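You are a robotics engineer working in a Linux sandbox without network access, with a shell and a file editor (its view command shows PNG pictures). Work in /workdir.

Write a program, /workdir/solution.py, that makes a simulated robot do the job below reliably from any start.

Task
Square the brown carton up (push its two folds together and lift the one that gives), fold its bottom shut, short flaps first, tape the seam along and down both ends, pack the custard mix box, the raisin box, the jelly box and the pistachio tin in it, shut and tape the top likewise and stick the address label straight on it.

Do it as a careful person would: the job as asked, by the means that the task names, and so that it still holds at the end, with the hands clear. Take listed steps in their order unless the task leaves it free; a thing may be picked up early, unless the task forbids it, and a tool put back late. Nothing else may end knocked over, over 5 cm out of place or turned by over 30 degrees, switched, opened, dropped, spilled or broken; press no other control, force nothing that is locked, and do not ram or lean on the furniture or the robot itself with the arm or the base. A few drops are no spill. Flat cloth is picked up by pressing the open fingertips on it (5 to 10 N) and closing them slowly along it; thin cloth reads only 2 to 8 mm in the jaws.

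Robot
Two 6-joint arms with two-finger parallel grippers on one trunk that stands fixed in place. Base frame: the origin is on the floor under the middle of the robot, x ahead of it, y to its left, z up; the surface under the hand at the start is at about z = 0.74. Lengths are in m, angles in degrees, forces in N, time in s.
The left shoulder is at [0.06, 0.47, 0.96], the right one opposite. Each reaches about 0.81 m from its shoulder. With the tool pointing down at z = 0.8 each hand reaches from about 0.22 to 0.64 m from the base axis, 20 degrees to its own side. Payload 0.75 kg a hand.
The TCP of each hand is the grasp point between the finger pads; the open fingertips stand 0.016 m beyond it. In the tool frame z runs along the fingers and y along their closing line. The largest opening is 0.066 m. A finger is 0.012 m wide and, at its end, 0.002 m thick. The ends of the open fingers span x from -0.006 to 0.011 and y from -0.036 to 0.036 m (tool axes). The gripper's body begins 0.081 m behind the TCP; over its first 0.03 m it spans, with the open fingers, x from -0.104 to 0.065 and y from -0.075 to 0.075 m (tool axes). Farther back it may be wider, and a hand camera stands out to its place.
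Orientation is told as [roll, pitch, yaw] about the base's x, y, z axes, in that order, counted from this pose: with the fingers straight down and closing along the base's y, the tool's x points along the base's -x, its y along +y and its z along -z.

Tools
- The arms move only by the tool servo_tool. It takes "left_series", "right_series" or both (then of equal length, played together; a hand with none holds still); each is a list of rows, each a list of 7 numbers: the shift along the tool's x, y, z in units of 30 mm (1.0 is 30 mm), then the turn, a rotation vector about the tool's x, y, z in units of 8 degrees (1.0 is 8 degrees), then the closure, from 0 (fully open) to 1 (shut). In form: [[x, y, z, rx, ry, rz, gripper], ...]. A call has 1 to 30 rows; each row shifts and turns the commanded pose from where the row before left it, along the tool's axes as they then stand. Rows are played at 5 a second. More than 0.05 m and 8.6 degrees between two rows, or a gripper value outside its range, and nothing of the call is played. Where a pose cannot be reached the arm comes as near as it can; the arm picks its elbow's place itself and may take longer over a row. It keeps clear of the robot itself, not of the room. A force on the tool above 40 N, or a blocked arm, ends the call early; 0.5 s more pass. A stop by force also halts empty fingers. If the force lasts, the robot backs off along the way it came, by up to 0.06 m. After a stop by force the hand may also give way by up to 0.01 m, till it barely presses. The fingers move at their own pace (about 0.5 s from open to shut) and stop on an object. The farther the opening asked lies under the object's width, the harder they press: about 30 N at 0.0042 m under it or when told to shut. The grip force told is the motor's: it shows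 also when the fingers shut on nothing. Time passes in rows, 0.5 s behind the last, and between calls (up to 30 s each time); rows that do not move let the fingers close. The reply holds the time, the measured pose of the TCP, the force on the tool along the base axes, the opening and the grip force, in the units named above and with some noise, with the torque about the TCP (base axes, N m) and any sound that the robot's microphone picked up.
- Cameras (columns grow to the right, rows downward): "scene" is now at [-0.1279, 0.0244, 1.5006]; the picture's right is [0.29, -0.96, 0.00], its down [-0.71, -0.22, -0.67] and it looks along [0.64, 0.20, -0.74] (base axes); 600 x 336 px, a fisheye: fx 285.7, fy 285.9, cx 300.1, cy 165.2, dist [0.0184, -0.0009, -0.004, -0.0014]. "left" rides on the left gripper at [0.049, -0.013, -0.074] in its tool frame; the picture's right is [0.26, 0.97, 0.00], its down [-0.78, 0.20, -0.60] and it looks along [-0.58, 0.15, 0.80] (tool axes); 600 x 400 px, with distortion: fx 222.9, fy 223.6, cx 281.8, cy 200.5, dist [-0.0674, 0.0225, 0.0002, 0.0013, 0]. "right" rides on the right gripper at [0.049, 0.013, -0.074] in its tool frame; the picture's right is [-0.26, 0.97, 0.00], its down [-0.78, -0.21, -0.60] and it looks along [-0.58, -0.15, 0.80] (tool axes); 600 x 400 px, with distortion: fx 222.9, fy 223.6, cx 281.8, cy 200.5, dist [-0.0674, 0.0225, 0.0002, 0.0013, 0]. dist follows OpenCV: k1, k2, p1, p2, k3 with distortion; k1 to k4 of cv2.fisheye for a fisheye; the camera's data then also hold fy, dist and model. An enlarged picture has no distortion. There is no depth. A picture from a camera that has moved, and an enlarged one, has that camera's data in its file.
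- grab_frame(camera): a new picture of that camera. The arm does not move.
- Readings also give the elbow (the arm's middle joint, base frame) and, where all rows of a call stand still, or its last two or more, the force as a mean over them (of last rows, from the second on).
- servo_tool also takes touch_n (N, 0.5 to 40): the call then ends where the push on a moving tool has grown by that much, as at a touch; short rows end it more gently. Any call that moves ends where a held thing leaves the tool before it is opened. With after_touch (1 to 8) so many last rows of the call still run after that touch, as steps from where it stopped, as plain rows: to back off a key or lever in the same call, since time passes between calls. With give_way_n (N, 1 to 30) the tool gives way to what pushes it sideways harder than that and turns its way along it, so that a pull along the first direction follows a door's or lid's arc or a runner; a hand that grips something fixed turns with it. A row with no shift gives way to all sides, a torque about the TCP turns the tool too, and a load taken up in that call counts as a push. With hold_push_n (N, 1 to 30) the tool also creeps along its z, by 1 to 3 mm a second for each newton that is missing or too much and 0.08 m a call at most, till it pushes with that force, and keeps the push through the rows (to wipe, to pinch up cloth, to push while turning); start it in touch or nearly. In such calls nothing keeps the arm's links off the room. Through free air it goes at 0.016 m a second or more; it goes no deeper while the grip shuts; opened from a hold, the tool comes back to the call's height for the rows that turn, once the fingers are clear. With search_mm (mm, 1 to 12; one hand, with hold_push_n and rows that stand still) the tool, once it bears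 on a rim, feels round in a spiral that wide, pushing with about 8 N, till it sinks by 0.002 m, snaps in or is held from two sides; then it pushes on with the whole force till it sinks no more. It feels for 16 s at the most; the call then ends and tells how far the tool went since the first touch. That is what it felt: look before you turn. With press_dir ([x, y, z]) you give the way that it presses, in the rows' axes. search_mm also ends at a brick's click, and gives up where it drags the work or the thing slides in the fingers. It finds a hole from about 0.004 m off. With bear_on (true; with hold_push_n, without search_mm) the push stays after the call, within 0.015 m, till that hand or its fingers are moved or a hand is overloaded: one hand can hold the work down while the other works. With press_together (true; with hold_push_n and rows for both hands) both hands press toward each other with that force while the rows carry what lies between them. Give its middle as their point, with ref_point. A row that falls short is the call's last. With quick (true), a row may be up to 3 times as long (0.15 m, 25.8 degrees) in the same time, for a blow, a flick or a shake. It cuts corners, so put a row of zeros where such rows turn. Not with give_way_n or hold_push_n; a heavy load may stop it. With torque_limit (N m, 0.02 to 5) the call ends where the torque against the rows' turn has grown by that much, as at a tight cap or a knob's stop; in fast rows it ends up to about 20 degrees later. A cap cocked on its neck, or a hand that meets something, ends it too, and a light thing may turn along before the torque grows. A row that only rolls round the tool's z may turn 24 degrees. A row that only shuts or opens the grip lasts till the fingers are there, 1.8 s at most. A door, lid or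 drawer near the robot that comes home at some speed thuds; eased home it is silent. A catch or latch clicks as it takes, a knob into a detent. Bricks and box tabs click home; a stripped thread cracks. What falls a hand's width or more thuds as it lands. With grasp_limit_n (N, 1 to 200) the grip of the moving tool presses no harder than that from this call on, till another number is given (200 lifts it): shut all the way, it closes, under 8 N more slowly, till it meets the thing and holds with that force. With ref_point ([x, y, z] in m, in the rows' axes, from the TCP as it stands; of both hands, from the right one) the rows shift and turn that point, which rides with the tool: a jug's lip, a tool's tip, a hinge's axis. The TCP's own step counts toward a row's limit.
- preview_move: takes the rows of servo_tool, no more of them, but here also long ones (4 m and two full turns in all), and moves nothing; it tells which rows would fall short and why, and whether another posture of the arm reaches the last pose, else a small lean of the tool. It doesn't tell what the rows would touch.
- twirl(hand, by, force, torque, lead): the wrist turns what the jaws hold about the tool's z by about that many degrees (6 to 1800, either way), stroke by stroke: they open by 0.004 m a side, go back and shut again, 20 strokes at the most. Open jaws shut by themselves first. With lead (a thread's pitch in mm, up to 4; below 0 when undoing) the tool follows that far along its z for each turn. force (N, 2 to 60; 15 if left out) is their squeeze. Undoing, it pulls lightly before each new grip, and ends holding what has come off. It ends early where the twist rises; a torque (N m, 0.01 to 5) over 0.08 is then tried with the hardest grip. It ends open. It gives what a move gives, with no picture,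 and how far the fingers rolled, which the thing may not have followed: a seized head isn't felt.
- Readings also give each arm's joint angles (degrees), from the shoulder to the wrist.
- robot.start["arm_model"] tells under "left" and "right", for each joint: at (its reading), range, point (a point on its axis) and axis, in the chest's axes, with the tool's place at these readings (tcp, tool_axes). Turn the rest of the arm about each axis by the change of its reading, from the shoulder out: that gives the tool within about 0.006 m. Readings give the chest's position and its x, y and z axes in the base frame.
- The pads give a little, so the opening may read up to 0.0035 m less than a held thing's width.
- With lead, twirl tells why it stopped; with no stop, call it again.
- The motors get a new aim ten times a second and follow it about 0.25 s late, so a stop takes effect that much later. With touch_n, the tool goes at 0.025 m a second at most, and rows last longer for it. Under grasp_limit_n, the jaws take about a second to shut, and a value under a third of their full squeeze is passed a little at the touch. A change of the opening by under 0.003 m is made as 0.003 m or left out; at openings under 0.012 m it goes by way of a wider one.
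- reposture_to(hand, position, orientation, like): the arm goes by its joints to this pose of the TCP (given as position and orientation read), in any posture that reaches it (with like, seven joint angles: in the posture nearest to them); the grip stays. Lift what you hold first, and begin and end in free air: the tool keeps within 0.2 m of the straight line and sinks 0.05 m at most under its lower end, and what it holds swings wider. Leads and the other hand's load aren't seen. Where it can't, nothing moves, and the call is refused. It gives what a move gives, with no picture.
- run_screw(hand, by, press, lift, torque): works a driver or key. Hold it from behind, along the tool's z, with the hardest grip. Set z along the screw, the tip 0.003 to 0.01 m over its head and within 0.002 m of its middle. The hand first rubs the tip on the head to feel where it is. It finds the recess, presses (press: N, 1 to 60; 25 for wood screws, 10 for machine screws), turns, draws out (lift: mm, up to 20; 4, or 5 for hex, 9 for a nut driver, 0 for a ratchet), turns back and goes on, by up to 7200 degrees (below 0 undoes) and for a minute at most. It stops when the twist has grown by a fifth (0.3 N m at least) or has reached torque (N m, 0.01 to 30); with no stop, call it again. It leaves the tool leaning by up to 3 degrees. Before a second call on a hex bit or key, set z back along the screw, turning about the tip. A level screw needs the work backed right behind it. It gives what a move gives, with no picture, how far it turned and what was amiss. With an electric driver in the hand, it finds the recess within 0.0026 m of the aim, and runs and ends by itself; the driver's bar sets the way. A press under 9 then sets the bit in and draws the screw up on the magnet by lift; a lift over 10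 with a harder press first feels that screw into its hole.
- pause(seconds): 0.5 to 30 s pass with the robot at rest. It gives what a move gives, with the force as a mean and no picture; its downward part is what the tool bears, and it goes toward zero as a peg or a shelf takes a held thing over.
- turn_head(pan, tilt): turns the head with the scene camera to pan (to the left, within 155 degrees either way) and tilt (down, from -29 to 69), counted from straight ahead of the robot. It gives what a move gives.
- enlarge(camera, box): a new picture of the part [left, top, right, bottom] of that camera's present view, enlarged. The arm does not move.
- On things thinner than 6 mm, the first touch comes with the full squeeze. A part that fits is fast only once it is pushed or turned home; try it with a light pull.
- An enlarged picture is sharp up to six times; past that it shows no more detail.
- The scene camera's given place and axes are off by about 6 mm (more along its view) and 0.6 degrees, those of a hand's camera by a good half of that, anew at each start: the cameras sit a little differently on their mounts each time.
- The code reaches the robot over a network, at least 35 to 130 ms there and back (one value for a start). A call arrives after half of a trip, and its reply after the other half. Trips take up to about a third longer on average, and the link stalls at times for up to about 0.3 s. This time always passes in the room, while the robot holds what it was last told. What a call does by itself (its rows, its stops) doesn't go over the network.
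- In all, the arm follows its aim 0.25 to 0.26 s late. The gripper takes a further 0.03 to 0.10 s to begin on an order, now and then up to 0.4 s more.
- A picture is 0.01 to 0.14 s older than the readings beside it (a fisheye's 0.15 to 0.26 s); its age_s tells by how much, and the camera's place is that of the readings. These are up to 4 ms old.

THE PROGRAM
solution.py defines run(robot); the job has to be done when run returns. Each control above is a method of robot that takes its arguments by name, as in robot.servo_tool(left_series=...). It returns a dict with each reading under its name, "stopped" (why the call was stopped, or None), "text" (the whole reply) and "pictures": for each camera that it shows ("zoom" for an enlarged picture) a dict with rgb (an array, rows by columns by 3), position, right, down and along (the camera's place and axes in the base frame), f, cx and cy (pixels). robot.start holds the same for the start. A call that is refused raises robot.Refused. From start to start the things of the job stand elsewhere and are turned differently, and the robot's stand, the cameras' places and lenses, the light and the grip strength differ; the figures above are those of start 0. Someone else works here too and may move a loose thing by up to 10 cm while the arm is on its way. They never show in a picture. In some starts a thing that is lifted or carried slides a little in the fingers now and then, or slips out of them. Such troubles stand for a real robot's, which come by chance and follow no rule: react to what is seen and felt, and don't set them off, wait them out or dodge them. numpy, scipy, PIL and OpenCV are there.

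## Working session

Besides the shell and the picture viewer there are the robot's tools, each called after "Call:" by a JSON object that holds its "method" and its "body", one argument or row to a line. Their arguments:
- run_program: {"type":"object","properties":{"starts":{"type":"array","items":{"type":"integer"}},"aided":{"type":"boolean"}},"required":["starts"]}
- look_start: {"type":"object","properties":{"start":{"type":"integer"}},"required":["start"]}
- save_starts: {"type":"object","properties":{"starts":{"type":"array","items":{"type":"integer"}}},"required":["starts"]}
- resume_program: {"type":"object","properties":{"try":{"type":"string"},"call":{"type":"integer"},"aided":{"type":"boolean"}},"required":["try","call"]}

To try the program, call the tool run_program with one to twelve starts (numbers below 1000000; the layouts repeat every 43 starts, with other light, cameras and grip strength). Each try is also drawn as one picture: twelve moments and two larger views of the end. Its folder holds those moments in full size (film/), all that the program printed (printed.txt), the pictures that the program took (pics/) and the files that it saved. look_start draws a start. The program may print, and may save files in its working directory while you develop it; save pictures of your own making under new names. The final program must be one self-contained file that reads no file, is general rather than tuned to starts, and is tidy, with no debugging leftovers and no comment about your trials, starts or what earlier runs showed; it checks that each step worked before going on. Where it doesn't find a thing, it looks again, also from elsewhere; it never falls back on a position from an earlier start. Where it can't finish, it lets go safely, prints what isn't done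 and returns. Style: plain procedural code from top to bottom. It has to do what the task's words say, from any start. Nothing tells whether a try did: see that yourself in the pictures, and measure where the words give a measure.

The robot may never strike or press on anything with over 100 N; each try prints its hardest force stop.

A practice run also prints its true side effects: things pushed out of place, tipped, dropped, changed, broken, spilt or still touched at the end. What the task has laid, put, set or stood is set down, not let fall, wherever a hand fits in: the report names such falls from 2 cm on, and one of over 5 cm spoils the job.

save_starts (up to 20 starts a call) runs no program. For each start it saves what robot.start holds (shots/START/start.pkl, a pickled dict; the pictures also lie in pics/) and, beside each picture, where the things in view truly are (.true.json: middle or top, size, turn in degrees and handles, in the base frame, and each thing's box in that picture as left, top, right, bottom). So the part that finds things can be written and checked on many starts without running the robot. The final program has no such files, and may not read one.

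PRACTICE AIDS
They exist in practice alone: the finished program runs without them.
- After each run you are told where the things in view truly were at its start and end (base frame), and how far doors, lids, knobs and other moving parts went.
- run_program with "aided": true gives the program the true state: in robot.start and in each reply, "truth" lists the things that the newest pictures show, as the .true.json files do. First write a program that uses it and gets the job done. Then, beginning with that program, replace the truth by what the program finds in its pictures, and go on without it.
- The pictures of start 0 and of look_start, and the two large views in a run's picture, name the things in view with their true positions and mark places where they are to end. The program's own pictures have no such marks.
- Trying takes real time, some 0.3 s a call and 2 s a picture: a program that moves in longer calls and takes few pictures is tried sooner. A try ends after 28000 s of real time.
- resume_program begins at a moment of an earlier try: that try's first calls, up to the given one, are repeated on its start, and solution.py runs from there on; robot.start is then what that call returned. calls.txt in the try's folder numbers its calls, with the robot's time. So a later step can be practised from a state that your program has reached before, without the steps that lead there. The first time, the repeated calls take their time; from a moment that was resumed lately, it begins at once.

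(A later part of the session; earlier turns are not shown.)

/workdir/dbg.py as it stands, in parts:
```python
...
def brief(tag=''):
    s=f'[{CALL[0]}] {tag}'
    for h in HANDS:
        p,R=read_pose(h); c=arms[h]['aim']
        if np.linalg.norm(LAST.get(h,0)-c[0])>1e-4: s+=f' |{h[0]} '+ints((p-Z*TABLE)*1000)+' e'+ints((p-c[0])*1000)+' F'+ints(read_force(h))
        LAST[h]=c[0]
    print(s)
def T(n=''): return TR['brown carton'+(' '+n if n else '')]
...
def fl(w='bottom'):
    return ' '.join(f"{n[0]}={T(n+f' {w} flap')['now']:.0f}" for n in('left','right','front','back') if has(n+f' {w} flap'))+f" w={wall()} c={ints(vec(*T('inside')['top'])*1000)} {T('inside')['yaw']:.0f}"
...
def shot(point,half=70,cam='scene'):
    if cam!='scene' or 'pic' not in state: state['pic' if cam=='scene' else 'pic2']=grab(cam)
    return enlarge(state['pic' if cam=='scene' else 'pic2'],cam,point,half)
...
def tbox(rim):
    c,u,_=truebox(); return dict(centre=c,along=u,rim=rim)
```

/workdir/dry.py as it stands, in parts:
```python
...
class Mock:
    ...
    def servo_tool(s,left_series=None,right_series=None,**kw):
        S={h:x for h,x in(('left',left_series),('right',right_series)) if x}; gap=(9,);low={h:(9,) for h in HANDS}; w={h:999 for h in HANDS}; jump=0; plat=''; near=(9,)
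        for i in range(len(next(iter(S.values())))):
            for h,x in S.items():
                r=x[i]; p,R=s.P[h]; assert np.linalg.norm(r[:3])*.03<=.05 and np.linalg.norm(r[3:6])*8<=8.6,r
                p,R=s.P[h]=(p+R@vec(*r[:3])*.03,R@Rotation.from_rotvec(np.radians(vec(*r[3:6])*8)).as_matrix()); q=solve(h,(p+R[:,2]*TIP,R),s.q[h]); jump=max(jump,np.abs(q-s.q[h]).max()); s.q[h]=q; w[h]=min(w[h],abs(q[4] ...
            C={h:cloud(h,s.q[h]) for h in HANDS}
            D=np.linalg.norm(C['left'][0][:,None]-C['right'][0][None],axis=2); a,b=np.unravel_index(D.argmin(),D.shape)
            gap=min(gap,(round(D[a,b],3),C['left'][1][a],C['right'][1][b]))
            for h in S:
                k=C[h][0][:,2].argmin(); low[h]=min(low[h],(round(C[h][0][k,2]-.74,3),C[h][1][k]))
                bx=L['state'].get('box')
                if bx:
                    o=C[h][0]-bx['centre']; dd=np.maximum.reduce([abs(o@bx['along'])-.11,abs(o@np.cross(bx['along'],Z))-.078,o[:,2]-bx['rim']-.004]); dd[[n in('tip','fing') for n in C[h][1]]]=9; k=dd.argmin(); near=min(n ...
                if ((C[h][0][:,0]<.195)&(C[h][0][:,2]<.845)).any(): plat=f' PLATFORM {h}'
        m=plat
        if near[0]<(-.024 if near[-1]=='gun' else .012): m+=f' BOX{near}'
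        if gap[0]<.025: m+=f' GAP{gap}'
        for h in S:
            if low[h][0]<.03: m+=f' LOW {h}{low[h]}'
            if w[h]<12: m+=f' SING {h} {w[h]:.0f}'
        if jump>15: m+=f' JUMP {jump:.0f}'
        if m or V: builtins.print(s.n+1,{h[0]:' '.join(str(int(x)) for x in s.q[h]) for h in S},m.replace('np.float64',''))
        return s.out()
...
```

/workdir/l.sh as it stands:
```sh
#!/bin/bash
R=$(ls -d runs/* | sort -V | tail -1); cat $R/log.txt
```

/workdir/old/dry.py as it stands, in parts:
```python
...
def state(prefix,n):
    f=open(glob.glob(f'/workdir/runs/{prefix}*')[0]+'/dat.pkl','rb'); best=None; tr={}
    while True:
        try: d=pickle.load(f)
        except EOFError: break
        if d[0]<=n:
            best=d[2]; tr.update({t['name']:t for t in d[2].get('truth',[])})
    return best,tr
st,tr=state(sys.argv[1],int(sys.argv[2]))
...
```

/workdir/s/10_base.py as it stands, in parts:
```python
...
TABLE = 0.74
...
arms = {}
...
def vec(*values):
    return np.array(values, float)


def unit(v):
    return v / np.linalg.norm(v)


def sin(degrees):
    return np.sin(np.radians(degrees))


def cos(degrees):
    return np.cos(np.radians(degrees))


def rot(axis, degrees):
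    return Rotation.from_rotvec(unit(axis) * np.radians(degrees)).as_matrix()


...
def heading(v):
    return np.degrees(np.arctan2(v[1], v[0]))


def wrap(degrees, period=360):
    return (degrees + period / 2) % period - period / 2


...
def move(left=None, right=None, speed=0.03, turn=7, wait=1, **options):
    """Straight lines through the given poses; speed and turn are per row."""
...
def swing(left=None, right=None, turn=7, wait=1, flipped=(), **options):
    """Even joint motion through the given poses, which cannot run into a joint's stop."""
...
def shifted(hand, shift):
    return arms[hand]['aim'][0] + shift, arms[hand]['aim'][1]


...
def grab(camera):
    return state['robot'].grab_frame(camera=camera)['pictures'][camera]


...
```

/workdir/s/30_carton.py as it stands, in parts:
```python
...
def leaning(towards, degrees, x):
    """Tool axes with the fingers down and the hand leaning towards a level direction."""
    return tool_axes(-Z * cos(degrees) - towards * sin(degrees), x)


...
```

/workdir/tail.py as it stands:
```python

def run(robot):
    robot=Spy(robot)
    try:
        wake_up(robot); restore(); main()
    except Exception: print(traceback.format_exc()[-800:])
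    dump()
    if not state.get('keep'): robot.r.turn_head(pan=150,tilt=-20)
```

```bash
cd /workdir && ./l.sh | cut -c1-300
```

```text
42 0 3 [0.392, -0.213, 0.916] [113, -113] [2, 0] [13, -8]
42 0 10 [0.392, -0.213, 0.916] [112, -113] [3, 1] [19, -14]
42 0.04 10 [0.393, -0.212, 0.92] [112, -113] [34, 42] [12, -13]
42 0 10 [0.393, -0.214, 0.916] [110, -114] [7, 1] [13, -14]
42 0 1 [0.393, -0.213, 0.916] [112, -114] [4, 0] [2, -3]
together [0.393, -0.215, 0.921] [108, -117] [4, 20] [14, -12]
time_s: 293.8
left_position: [0.3474, -0.1055, 0.882]
left_orientation: [0.7, -38.6, -68.4]
left_force: [-4.6, 13.2, -3.1]
left_torque: [-0.05, -0.02, -0.2]
left_finger_gap: 0.066
left_finger_force: 0.0
left_joint angles: [62.5, 40.6, 0.0, 71.1, 6.0, 30.0, -9.8]
left_elbow: [0.1709, 0.2568, 1.149]
r
down [0.396, -0.223, 0.916] [101, -124] [-4, -1] [14, -15]
STOP 11 stopped in row 3 (right hand): the force on the tool passed its limit at 44 N (the readings are from after the
   R 11 {'stops so far': '1, the hardest at 44 N'}
80 0 3 [0.391, -0.202, 0.916] [135, -116] [3, 19] [-3, 0]
STOP 12 stopped in row 5 (right hand): the force on the tool passed its limit at 47 N (the readings are from after the
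   R 12 {'stops so far': '2, the hardest at 47 N'}
80 0 10 [0.391, -0.202, 0.916] [122, -119] [5, 13] [-3, -1]
   R 13 {'stops so far': '2, the hardest at 47 N'}
80 0.02 10 [0.391, -0.202, 0.916] [116, -113] [28, 11] [0, -5]
STOP 14 stopped in row 4 (right hand): the force on the tool passed its limit at 40 N (the readings are from after the
   R 14 {'stops so far': '3, the hardest at 47 N'}
80 0 10 [0.391, -0.203, 0.916] [113, -112] [14, 10] [0, 2]
```

```bash
cd /workdir && cat >> s/30_carton.py <<'E'


def slide(box, goal, goal_along):
    """Slides the standing carton between the open hands, each astride one of two opposite corners."""
    turn = wrap(heading(goal_along) - heading(box['along']))
    height = box['rim'] - 0.06

    def hands(share, out=0.0, up=0.0, force=0.0):
        along = rot(Z, turn * share) @ box['along']
        middle = box['centre'] + (goal - box['centre']) * share + Z * (height + up)
        corner = along * 0.11 + np.cross(along, Z) * 0.077
        way = rot(Z, -45) @ along
        tips = corner + way * (out - 0.033)
        return {'left': (middle + tips, leaning(way, 55, way)), 'right': (middle - tips, leaning(-way, 55, way)),
                'push': {'left': -unit(corner) * force, 'right': unit(corner) * force}}

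    arms['left']['grip'] = arms['right']['grip'] = 0.0
    swing(**hands(0, 0.06, 0.08))
    move(**hands(0, 0.045), speed=0.02)
    move(**hands(0, force=3), speed=0.008, free=False)
    for share in (0.25, 0.5, 0.75, 1):
        move(**hands(share, force=3), speed=0.01, turn=3, free=False, wait=int(share))
        brief(fl())
    move(**hands(1, 0.045), speed=0.012, free=False)
    move(**hands(1, 0.06, 0.1))


def tip_over(box):
    """Lays the carton on its far wall; the open right hand pushes its near top edge and holds it back."""
    along = box['along']
    ahead = np.cross(along, Z)
    foot = box['centre'] + ahead * 0.077

    def astride(angle, back=0.0):
        skew = 42 + angle / 4
        tipped = rot(along, angle)
        tips = ahead * (0.033 * cos(skew) - 0.154) + Z * (0.185 - 0.033 * sin(skew))
        axes = rot(along, angle - skew) @ leaning(-along, 30, along)
        return foot + tipped @ tips + rot(along, angle - skew) @ Z * (0.004 + back), axes

    arms['right']['grip'] = 0.0
    swing(right=astride(0, 0.07))
    move(right=astride(0), speed=0.01)
    for a in range(10,91,10):
        move(right=astride(a), speed=0.01, turn=4, free=False, wait=0); brief(f"{a} tilt={T('back wall')['axis']} {T('inside')['top']}")
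    move(right=astride(90, 0.04), speed=0.01)
    move(right=shifted('right', Z * 0.06 - ahead * 0.08))
E
cat > x/a.py <<'E'
def main():
    state.pop('gunP',0); state.pop('box',0)
    box=tbox(.181); g=vec(.295,-.19,TABLE); t=vec(cos(94),sin(94),0)
    slide(box,g,t); move(left=(vec(.33,.15,1.05),leaning(Y,30,Y))); grab('scene'); brief(fl())
    box=tbox(.181) if 'DRY' not in globals() else dict(centre=g,along=t,rim=.181)
    tip_over(box); grab('scene'); tr('front top','inside'); shot(g+X*.15,70)
E
python3 - <<'E'
s=open('/workdir/dry.py').read()
s=s.replace("                if ((C[h][0][:,0]<.195)","""                if not(h=='right' and 'gun' in C[h][1]):
                    o=C[h][0]; m=(abs(o[:,1]+.45)<.08)&(abs(o[:,0]-.47)<.16)&(o[:,2]<.81)
                    if m.any(): plat+=' ONGUN' if 'ONGUN' not in plat else ''
                if ((C[h][0][:,0]<.195)""")
open('/workdir/dry.py','w').write(s)
E
./b.py g,a 52 10 && V=1 python3 dry.py | cut -c1-140
```

```text
resume 052_start19 128
1 {'l': '39 50 45 55 71 -85', 'r': '-15 -9 140 64 63 56'} 
2 {'l': '41 57 48 58 65 -93', 'r': '-12 7 144 79 55 34'} 
3 {'l': '46 63 37 56 64 -85', 'r': '-1 8 141 87 50 35'} 
4 {'l': '46 62 37 56 68 -88', 'r': '2 3 151 98 47 30'} 
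5 {'l': '47 62 38 56 71 -90', 'r': '7 -2 159 111 43 24'} 
6 {'l': '48 63 37 56 75 -93', 'r': '18 -8 167 131 39 18'}  PLATFORM right
7 {'l': '48 63 36 56 78 -94', 'r': '38 -14 173 164 35 5'}  PLATFORM right
Traceback (most recent call last):
  File "/workdir/dry.py", line 68, in <module>
    L['wake_up'](L['Spy'](Mock())); L['restore'](); L['main'](); print('dry ok')
                                                    ~~~~~~~~~^^
  File "<string>", line 687, in main
  File "<string>", line 518, in slide
  File "<string>", line 229, in move
  File "<string>", line 188, in play
  File "<string>", line 175, in commands
RuntimeError: the right hand cannot reach [ 0.24  -0.289  0.861]
```

```bash
cd /workdir; ls; cat s/10_base.py
```

```text
b.py
col.py
dbg.py
dl.py
dry.py
l.sh
lay.py
m.sh
montage.py
old
ortho.py
pics
runs
s
shots
solution.py
start0
tail.py
v
x
import cv2
import numpy as np
from scipy import ndimage, optimize
from scipy.spatial.transform import Rotation

X, Y, Z = np.eye(3)
HANDS = ('left', 'right')
SIDE = {'left': 1, 'right': -1}
TABLE = 0.74

state = {}
arms = {}


# ---------------------------------------------------------------- geometry

def vec(*values):
    return np.array(values, float)


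def unit(v):
    return v / np.linalg.norm(v)


def sin(degrees):
    return np.sin(np.radians(degrees))


def cos(degrees):
    return np.cos(np.radians(degrees))


def rot(axis, degrees):
    return Rotation.from_rotvec(unit(axis) * np.radians(degrees)).as_matrix()


def rotvec(matrix):
    return np.degrees(Rotation.from_matrix(matrix).as_rotvec())


def heading(v):
    return np.degrees(np.arctan2(v[1], v[0]))


def wrap(degrees, period=360):
    return (degrees + period / 2) % period - period / 2


def tool_axes(z, x):
    """Tool axes with the fingers along z and the camera's side towards x."""
    z = unit(z)
    x = unit(x - z * (z @ x))
    return np.column_stack([x, np.cross(z, x), z])


# ---------------------------------------------------------------- arm model
# A pose is (place of the fingertips, tool axes).

DOWN = np.diag([-1.0, 1.0, -1.0])
UPPER_ARM, FOREARM, HAND, TIP = 0.3059, 0.3, 0.2157, 0.016
JOINT_LOW = vec(-172, -102, 5, -172, -103, -172)
JOINT_HIGH = vec(172, 68, 175, 172, 124, 172)
JOINT_LAG = vec(0.1, 0.66, 0.37, 0.2, 0.22, 0.15)
JOINT_STIFFNESS = vec(68, 240, 220, 55, 70, 10)


def shoulder(hand):
    return vec(0.06, 0.47 * SIDE[hand], 0.96)


def joint_signs(hand):
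    return vec(-SIDE[hand], 1, 1, -SIDE[hand], 1, -SIDE[hand])


def chain(hand, joints):
    """Pose, joint axes and points on those axes at these joint angles."""
    q = joints * joint_signs(hand)
    waist = rot(Z, q[0])
    elbow = shoulder(hand) + waist @ rot(Y, q[1] + 11.31) @ Z * UPPER_ARM
    forearm = waist @ rot(Y, q[1] + q[2] - 90)
    wrist = elbow + forearm @ X * FOREARM
    bent = forearm @ rot(X, q[3]) @ rot(Y, q[4])
    axes = np.array([Z, waist @ Y, waist @ Y, forearm @ X, bent @ Y, bent @ X])
    points = np.array([shoulder(hand), shoulder(hand), elbow, wrist, wrist, wrist])
    pose = (wrist + bent @ X * HAND, bent @ rot(X, q[5]) @ rot(Y, -90) @ DOWN)
    return pose, axes * joint_signs(hand)[:, None], points


def flip(joints):
    """The same pose with the wrist bent the other way."""
    return joints * vec(1, 1, 1, 1, -1, 1) + vec(0, 0, 0, 180, 0, 180)


def solve(hand, pose, near=None):
    """Joint angles for a pose: nearest to `near`, else with the wrist bent down."""
    wrist = pose[0] - HAND * pose[1][:, 2] - shoulder(hand)
    out, far = np.hypot(wrist[0], wrist[1]), np.linalg.norm(wrist)
    if far > UPPER_ARM + FOREARM - 0.004:
        return None
    lean = np.arctan2(out, wrist[2]) - np.arccos(
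        (UPPER_ARM ** 2 + far ** 2 - FOREARM ** 2) / (2 * UPPER_ARM * far))
    pitch = np.degrees(np.arctan2(UPPER_ARM * np.cos(lean) - wrist[2], out - UPPER_ARM * np.sin(lean)))
    lift = np.degrees(lean) - 11.31
    rest = (rot(Z, heading(wrist)) @ rot(Y, pitch)).T @ pose[1] @ DOWN @ rot(Y, 90)
    roll, bend, twist = Rotation.from_matrix(rest).as_euler('XYX', degrees=True)
    q = vec(heading(wrist), lift, pitch + 90 - lift, roll, bend, twist) * joint_signs(hand)
    if near is None:
        return q
    return min((near + wrap(c - near) for c in (q, flip(q))), key=lambda c: np.abs(c - near).sum())


def allowed(joints):
    return joints is not None and (joints > JOINT_LOW).all() and (joints < JOINT_HIGH).all()


# ---------------------------------------------------------------- moving

def note(reply):
    state['reply'] = reply
    return reply


def read_joints(hand):
    return np.delete(state['reply'][hand + '_joint angles'], 2)


def read_pose(hand):
    axes = Rotation.from_euler('xyz', state['reply'][hand + '_orientation'], degrees=True).as_matrix() @ DOWN
    return vec(*state['reply'][hand + '_position']) + axes[:, 2] * TIP, axes


def read_gap(hand):
    return state['reply'][hand + '_finger_gap']


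def read_force(hand):
    return vec(*state['reply'][hand + '_force'])


def rest_at_reading(hand):
    arms[hand].update(aim=read_pose(hand), sent=read_pose(hand), joints=read_joints(hand), way=np.zeros(6))


def wake_up(robot):
    state['robot'] = robot
    note(robot.start)
    for hand in HANDS:
        arms[hand] = {'grip': 0.0, 'sag': vec(0, -0.3, 0.05, 0, -0.14, 0), 'push': np.zeros(3), 'point': np.zeros(3)}
        rest_at_reading(hand)


def step_count(a, b, speed, turn):
    steps = max(np.linalg.norm(b[0] - a[0]) / speed, np.linalg.norm(rotvec(a[1].T @ b[1])) / turn)
    return max(1, int(np.ceil(steps - 1e-6)))


def between(a, b, share):
    turn = Rotation.from_rotvec(np.radians(rotvec(a[1].T @ b[1])) * share).as_matrix()
    return a[0] + (b[0] - a[0]) * share, a[1] @ turn


def row_between(a, b, grip):
    shift = (b[0] - b[1][:, 2] * TIP) - (a[0] - a[1][:, 2] * TIP)
    return [float(v) for v in (*(a[1].T @ shift / 0.03), *(rotvec(a[1].T @ b[1]) / 8), grip)]


def commands(hand, path, push):
    """Poses that lead the soft, sticking joints along the path while the tip pushes."""
    arm = arms[hand]
    joints, way, poses = arm['joints'], arm['way'].copy(), []
    mark = read_joints(hand) if not arm['push'].any() and not push.any() else joints
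    for count, pose in enumerate(path, 1):
        joints = solve(hand, pose, joints)
        if not allowed(joints):
            raise RuntimeError(f'the {hand} hand cannot reach {np.round(pose[0], 3)}')
        moving = np.abs(joints - mark) > 0.15
        way, mark = np.where(moving, np.sign(joints - mark), way), np.where(moving, joints, mark)
        _, axes, points = chain(hand, joints)
        force = arm['push'] + (push - arm['push']) * count / len(path)
        give = np.degrees(np.cross(axes, pose[0] + pose[1] @ arm['point'] - points) @ force / JOINT_STIFFNESS)
        poses.append(chain(hand, joints + way * JOINT_LAG + arm['sag'] + give)[0])
    return poses, joints, way


def play(paths, free=True, push=None, **options):
    """Plays one pose a row. In free air the lag that is left is learned as sag."""
    push = {hand: (push or {}).get(hand, np.zeros(3)) for hand in paths}
    plans = {hand: commands(hand, paths[hand], push[hand]) for hand in paths}
    rows = {hand: [] for hand in paths}
    last = {hand: arms[hand]['sent'] for hand in paths}
    for index in range(len(next(iter(paths.values())))):
        steps = max(step_count(last[hand], plans[hand][0][index], 0.046, 8.4) for hand in paths)
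        for hand in paths:
            poses = [between(last[hand], plans[hand][0][index], k / steps) for k in range(steps + 1)]
            rows[hand] += [row_between(a, b, arms[hand]['grip']) for a, b in zip(poses, poses[1:])]
            last[hand] = poses[-1]
    for first in range(0, len(next(iter(rows.values()))), 30):
        series = {hand + '_series': rows[hand][first:first + 30] for hand in paths}
        reply = note(state['robot'].servo_tool(**series, **options))
        if reply['stopped']:
            for hand in paths:
                rest_at_reading(hand)
                arms[hand]['push'] = np.zeros(3)
            return False
    for hand in paths:
        arm = arms[hand]
        arm.update(aim=paths[hand][-1], sent=last[hand], joints=plans[hand][1], way=plans[hand][2], push=push[hand])
        if (free is True or free == hand) and not push[hand].any():
            arm['sag'] = arm['sag'] + 0.8 * np.clip(arm['joints'] - read_joints(hand), -2.5, 2.5)
    return True


def as_lists(left, right):
    goals = {hand: goal for hand, goal in zip(HANDS, (left, right)) if goal is not None}
    goals = {hand: goal if isinstance(goal, list) else [goal] for hand, goal in goals.items()}
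    longest = max(len(goal) for goal in goals.values())
    return {hand: goal + goal[-1:] * (longest - len(goal)) for hand, goal in goals.items()}


def move(left=None, right=None, speed=0.03, turn=7, wait=1, **options):
    """Straight lines through the given poses; speed and turn are per row."""
    goals = as_lists(left, right)
    paths = {hand: [arms[hand]['aim']] for hand in goals}
    for stage in zip(*goals.values()):
        steps = max(step_count(paths[hand][-1], goal, speed, turn) for hand, goal in zip(goals, stage))
        for hand, goal in zip(goals, stage):
            start = paths[hand][-1]
            paths[hand] += [between(start, goal, k / steps) for k in range(1, steps + 1)]
    return play({hand: path[1:] + path[-1:] * wait for hand, path in paths.items()}, **options)


def swing(left=None, right=None, turn=7, wait=1, flipped=(), **options):
    """Even joint motion through the given poses, which cannot run into a joint's stop."""
    goals = as_lists(left, right)
    paths = {hand: [] for hand in goals}
    now = {hand: arms[hand]['joints'] for hand in goals}
    for stage in zip(*goals.values()):
        ends = {hand: solve(hand, goal) for hand, goal in zip(goals, stage)}
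        for hand, goal in zip(goals, stage):
            if hand in flipped and ends[hand] is not None:
                ends[hand] = wrap(flip(ends[hand]))
            if not allowed(ends[hand]):
                raise RuntimeError(f'the {hand} hand cannot reach {np.round(goal[0], 3)}')
        steps = max(max(step_count(chain(hand, now[hand])[0], goal, 0.03, turn),
                        int(np.abs(ends[hand] - now[hand]).max() / turn) + 1) for hand, goal in zip(goals, stage))
        for hand in goals:
            paths[hand] += [chain(hand, now[hand] + (ends[hand] - now[hand]) * k / steps)[0]
                            for k in range(1, steps + 1)]
        now = ends
    done = play({hand: path + path[-1:] * wait for hand, path in paths.items()}, **options)
    for hand in goals:
        if done and np.abs(read_joints(hand) - now[hand]).max() > 45:
            reposture(hand, now[hand])
    return done


def reposture(hand, joints):
    place, axes = chain(hand, joints)[0]
    note(state['robot'].reposture_to(
        hand=hand, position=(place - axes[:, 2] * TIP).tolist(), like=np.insert(joints, 2, 0).tolist(),
        orientation=Rotation.from_matrix(axes @ DOWN).as_euler('xyz', degrees=True).tolist()))
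    arms[hand].update(aim=(place, axes), sent=(place, axes), joints=joints, way=np.zeros(6))


def shifted(hand, shift):
    return arms[hand]['aim'][0] + shift, arms[hand]['aim'][1]


def settle(*hands):
    """Takes out what is left of the lag, in free air."""
    for _ in range(2):
        late = [h for h in hands if np.linalg.norm(read_pose(h)[0] - arms[h]['aim'][0]) > 0.002]
        if late:
            move(**{hand: arms[hand]['aim'] for hand in late})


def jaws(left=None, right=None, **options):
    """Sets the closure, 0 open to 1 shut, and leaves the arms as they are."""
    series = {}
    for hand, closure in zip(HANDS, (left, right)):
        if closure is not None:
            arms[hand]['grip'] = float(closure)
            series[hand + '_series'] = [[0.0] * 6 + [float(closure)]]
    if note(state['robot'].servo_tool(**series, **options))['stopped']:
        for name in series:
            rest_at_reading(name.split('_')[0])


def pause(seconds):
    note(state['robot'].pause(seconds=seconds))


# ---------------------------------------------------------------- cameras

def turn_head(pan, tilt):
    note(state['robot'].turn_head(pan=float(pan), tilt=float(tilt)))


def grab(camera):
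    return state['robot'].grab_frame(camera=camera)['pictures'][camera]


def project(picture, points):
    offset = np.asarray(points) - picture['position']
    x, y, z = offset @ picture['right'], offset @ picture['down'], offset @ picture['along']
    k = picture.get('dist')
    if picture.get('model') == 'fisheye':
        radius = np.hypot(x, y) + 1e-12
        angle = np.arctan2(radius, z)
        scale = angle * np.polyval([k[3], k[2], k[1], k[0], 1], angle ** 2) / radius
        a, b = x * scale, y * scale
    else:
        a, b = x / np.maximum(z, 1e-3), y / np.maximum(z, 1e-3)
        if picture.get('model') == 'radial':
            r2 = np.minimum(a * a + b * b, 6)
            scale = np.polyval([k[4], k[1], k[0], 1], r2)
            a, b = (a * scale + 2 * k[2] * a * b + k[3] * (r2 + 2 * a * a),
                    b * scale + k[2] * (r2 + 2 * b * b) + 2 * k[3] * a * b)
    return np.stack([picture['cx'] + picture['f'] * a, picture['cy'] + picture.get('fy', picture['f']) * b], -1)


def enlarge(picture, camera, point, half):
    """A sharper picture of the square round a point, `half` pixels to each side."""
    height, width = picture['rgb'].shape[:2]
    u, v = np.clip(project(picture, point), half, (width - half, height - half))
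    box = [int(u - half), int(v - half), int(u + half), int(v + half)]
    return state['robot'].enlarge(camera=camera, box=box)['pictures']['zoom']
```

```bash
cd /workdir; cat s/30_carton.py
```

```text
# ---------------------------------------------------------------- the carton

LENGTH, WIDTH, WALL, FLAP = 0.21, 0.15, 0.106, 0.075


def leaning(towards, degrees, x):
    """Tool axes with the fingers down and the hand leaning towards a level direction."""
    return tool_axes(-Z * cos(degrees) - towards * sin(degrees), x)


def square_up(right_fold, along):
    """Pushes the two folds together, lifts the right one and bends the tube past square."""
    ahead = np.cross(along, Z)
    left_fold = right_fold + along * (LENGTH + WIDTH)

    def left_at(point, tilt=22):
        return point, leaning(along, tilt, -ahead)

    def right_at(point, tilt=35):
        return point, leaning(-along, tilt, -ahead)

    arms['left']['grip'] = arms['right']['grip'] = 1.0
    swing(left_at(left_fold + along * 0.012 + Z * 0.15), right_at(right_fold - along * 0.012 + Z * 0.15))
    move(left_at(left_fold + along * 0.012 + Z * 0.02), right_at(right_fold - along * 0.012 + Z * 0.02))
    low = {'left': left_at(left_fold + along * 0.003 + Z * 0.002), 'right': right_at(right_fold + Z * 0.008)}
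    move(left_at(low['left'][0] + along * 0.009), right_at(low['right'][0] - along * 0.012), speed=0.008)
    for force in (3, 15):
        move(**low, speed=0.004, wait=2, push={'left': -along * force, 'right': along * force}, free=False)
    for angle, force, shift, left_tilt, right_tilt in (
            (9, 15, 0, 22, 35), (20, 12, 0, 22, 35), (30, 9, 0.02, 22, 40), (45, 6, 0.05, 22, 45),
            (60, 4, 0.08, 30, 50), (75, 3, 0.11, 44, 50), (90, 3, 0.12, 46, 40), (98, 3, 0.12, 46, 30)):
        foot = left_fold - along * shift
        fold = foot - along * (LENGTH + WIDTH * cos(angle)) + Z * (0.006 + WIDTH * sin(angle))
        move(left_at(foot + along * 0.002 + Z * 0.002, left_tilt), right_at(fold, right_tilt), speed=0.008,
             push={'left': -along * force, 'right': unit(foot - fold) * force}, free=False)
    corner = foot - along * LENGTH + Z * 0.004

    def lean_on(angle, force):
        move(right=right_at(corner + WIDTH * (Z * sin(angle) - along * cos(angle)), 15), speed=0.01,
             push={'right': unit(along * 0.25 - Z) * force}, free=False)

    lean_on(100, 8)
    move(left=[shifted('left', along * 0.06 + Z * 0.08), left_at(foot + along * 0.2 + Z * 0.25)], speed=0.02)
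    for angle in (110, 122, 134):
        lean_on(angle, 5)
    pause(10)
    for angle in (120, 105, 97):
        lean_on(angle, 1)
    move(right=shifted('right', Z * 0.03), speed=0.008)
    move(right=shifted('right', Z * 0.1))


def stand_up(hinge, along, goal, goal_along, depth):
    """Takes the lying tube by its upper near flap and stands it on its far end, `depth` from that hinge."""
    turn = wrap(heading(goal_along) - heading(along))
    ahead = np.cross(along, Z)
    first_edge = vec(*(hinge + ahead * depth)[:2], TABLE)
    last_edge = goal - np.cross(goal_along, Z) * WIDTH / 2

    def grasp(angle, lift, back=0.0):
        side = rot(Z, turn * min(1, angle / 60)) @ along
        tube = rot(side, angle) @ np.column_stack([np.cross(side, Z), side, Z])
        edge = last_edge + (first_edge - last_edge) * cos(angle)
        fingers = rot(side, max(12, angle + 2)) @ np.cross(side, Z)
        return edge + tube @ vec(-depth, 0, WIDTH + 0.005) + Z * lift - fingers * (0.019 + back), tool_axes(fingers, -side)

    arms['right']['grip'] = 0.0
    swing(right=grasp(0, 0.12, 0.07))
    move(right=grasp(0, 0, 0.07))
    move(right=grasp(0, 0), speed=0.015)
    jaws(right=1)
    brief(f'pinch {read_gap("right")}')
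    move(right=[grasp(angle, lift) for angle, lift in (
        (10, 0), (20, 0.005), (30, 0.01), (40, 0.012), (50, 0.012), (60, 0.012), (70, 0.012), (80, 0.01), (90, 0.006))],
        speed=0.015, turn=5)
    move(right=grasp(90, -0.002), speed=0.004, free=False)
    jaws(right=0)
    move(right=shifted('right', Z * 0.09), speed=0.02)


def box_point(box, u, v, z):
    """A point by its place along the seam, across it and over the rim."""
    return box['centre'] + box['along'] * u + np.cross(box['along'], Z) * v + Z * (box['rim'] + z)


def fold_short_flaps(box):
    """Folds both short flaps in at once, and leaves the open right hand on the two of them."""
    along = box['along']
    ahead = np.cross(along, Z)
    aside = rot(Z, 4) @ along

    def left(angle, radius, v=0.0, out=0.0):
        u = LENGTH / 2 + 0.005 * cos(angle) - radius * sin(angle) + out
        return box_point(box, u, v, radius * cos(angle) - 0.002), leaning(aside, 55, -aside)

    def right(angle, v=0.0, out=0.0, radius=0.068):
        u = 0.033 - LENGTH / 2 - 0.003 * cos(angle) + (radius + 0.003) * sin(angle) - out
        return box_point(box, u, v, radius * cos(angle) - 0.002), tool_axes(-Z, -ahead)

    arms['left']['grip'], arms['right']['grip'] = 1.0, 0.0
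    swing(left(0, 0.13, out=0.03), right(0, out=0.025, radius=0.13))
    move(left(0, 0.06, out=0.02), right(0, out=0.02, radius=0.064), speed=0.015)
    settle(*HANDS)
    for left_angle, radius, right_angle, v in ((0, 0.06, 0, 0), (20, 0.06, 20, 0), (45, 0.056, 40, 0), (70, 0.05, 55, 0.015),
                                               (97, 0.045, 70, 0.03), (97, 0.045, 94, 0.03)):
        force = 3.0 * (left_angle > 0)
        move(left(left_angle, radius, -v), right(right_angle, v), speed=0.006, free=False,
             push={'left': (-along * cos(left_angle) - Z * sin(left_angle)) * force * 1.2,
                   'right': (along * cos(right_angle) - Z * sin(right_angle)) * force})
        brief(f'{left_angle} {fl()}')
    move(left=[shifted('left', along * 0.01 + Z * 0.03), shifted('left', along * 0.09 + Z * 0.06)], speed=0.015)
    brief(fl())


def fold_long_flaps(box):
    """Turns the near flap over the short ones, folds the far one and leaves the open right hand on the seam."""
    along = box['along']
    ahead = np.cross(along, Z)

    def pinch(angle, back=0.0):
        up = Z * cos(angle) + ahead * sin(angle)
        fingers = -up * cos(75) - along * sin(75)
        return box_point(box, 0.064, -WIDTH / 2 - 0.002, 0) + up * 0.046 - fingers * back, tool_axes(fingers, -up)

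    def astride(z):
        return box_point(box, -0.005, 0, z), leaning(-along, 15, along)

    def far(angle, radius, lean, out=0.0):
        tip = box_point(box, -0.005, WIDTH / 2 + 0.004 - radius * sin(angle) + out, radius * cos(angle) + 0.002 * sin(angle))
        return tip - (ahead * cos(lean) - Z * sin(lean)) * 0.033, rot(along, lean) @ astride(0)[1]

    arms['left']['grip'] = 0.0
    swing(left=pinch(0, 0.08), flipped=['left'])
    move(left=pinch(0), speed=0.015)
    jaws(left=1)
    brief(f'pinch {read_gap("left")} {fl()}')
    move(left=[pinch(angle) for angle in (15, 30, 45, 56)], turn=4, free=False)
    brief(f'{fl()}')
    move(right=[shifted('right', Z * 0.11), far(0, 0.1, 0, 0.02), far(0, 0.06, 15, 0.02)], speed=0.02)
    brief(fl())
    for angle, radius, lean in ((0, 0.06, 15), (15, 0.062, 15), (30, 0.062, 15), (42, 0.062, 15), (52, 0.057, 8)):
        force = (-ahead * cos(angle) - Z * sin(angle)) * 6.2 * (angle > 0)
        move(arms['left']['aim'], far(angle, radius, lean), speed=0.006, free=False,
             push={'left': -force * vec(1, 1, 0) - Z * 6, 'right': force - Z * 2 * (angle > 0)})
        LAST.clear(); brief(f'{angle} {fl()}')
    move(arms['left']['aim'], astride(0.034), speed=0.006, free=False, push={'right': -Z * 8 - ahead * 3, 'left': ahead * 2})
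    LAST.clear(); brief(fl())
    jaws(left=0.65)
    move(left=pinch(52, 0.1), speed=0.015)
    brief(fl())
    move(right=astride(0.002), speed=0.006, free=False, push={'right': -Z * 16})
    brief(fl())


def take_over_seam(box):
    """The open left hand holds both long flaps down, and the right one lets go."""
    def astride(z, out=0.0):
        return box_point(box, 0.07 + out, 0, z), leaning(box['along'], 42, box['along'])

    arms['left']['grip'] = 0.0
    swing(left=astride(0.06, 0.06))
    move(left=astride(0.02), speed=0.02)
    move(left=astride(0.003), speed=0.006, free=False, push={'left': -Z * 14})
    move(right=shifted('right', Z * 0.01), speed=0.005, free=False)
    move(right=shifted('right', Z * 0.06 - box['along'] * 0.04), speed=0.02)


def slide(box, goal, goal_along):
    """Slides the standing carton between the open hands, each astride one of two opposite corners."""
    turn = wrap(heading(goal_along) - heading(box['along']))
    height = box['rim'] - 0.06

    def hands(share, out=0.0, up=0.0, force=0.0):
        along = rot(Z, turn * share) @ box['along']
        middle = box['centre'] + (goal - box['centre']) * share + Z * (height + up)
        corner = along * 0.11 + np.cross(along, Z) * 0.077
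        way = rot(Z, -45) @ along
        tips = corner + way * (out - 0.033)
        return {'left': (middle + tips, leaning(way, 55, way)), 'right': (middle - tips, leaning(-way, 55, way)),
                'push': {'left': -unit(corner) * force, 'right': unit(corner) * force}}

    arms['left']['grip'] = arms['right']['grip'] = 0.0
    swing(**hands(0, 0.06, 0.08))
    move(**hands(0, 0.045), speed=0.02)
    move(**hands(0, force=3), speed=0.008, free=False)
    for share in (0.25, 0.5, 0.75, 1):
        move(**hands(share, force=3), speed=0.01, turn=3, free=False, wait=int(share))
        brief(fl())
    move(**hands(1, 0.045), speed=0.012, free=False)
    move(**hands(1, 0.06, 0.1))


def tip_over(box):
    """Lays the carton on its far wall; the open right hand pushes its near top edge and holds it back."""
    along = box['along']
    ahead = np.cross(along, Z)
    foot = box['centre'] + ahead * 0.077

    def astride(angle, back=0.0):
        skew = 42 + angle / 4
        tipped = rot(along, angle)
        tips = ahead * (0.033 * cos(skew) - 0.154) + Z * (0.185 - 0.033 * sin(skew))
        axes = rot(along, angle - skew) @ leaning(-along, 30, along)
        return foot + tipped @ tips + rot(along, angle - skew) @ Z * (0.004 + back), axes

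    arms['right']['grip'] = 0.0
    swing(right=astride(0, 0.07))
    move(right=astride(0), speed=0.01)
    for a in range(10,91,10):
        move(right=astride(a), speed=0.01, turn=4, free=False, wait=0); brief(f"{a} tilt={T('back wall')['axis']} {T('inside')['top']}")
    move(right=astride(90, 0.04), speed=0.01)
    move(right=shifted('right', Z * 0.06 - ahead * 0.08))
```

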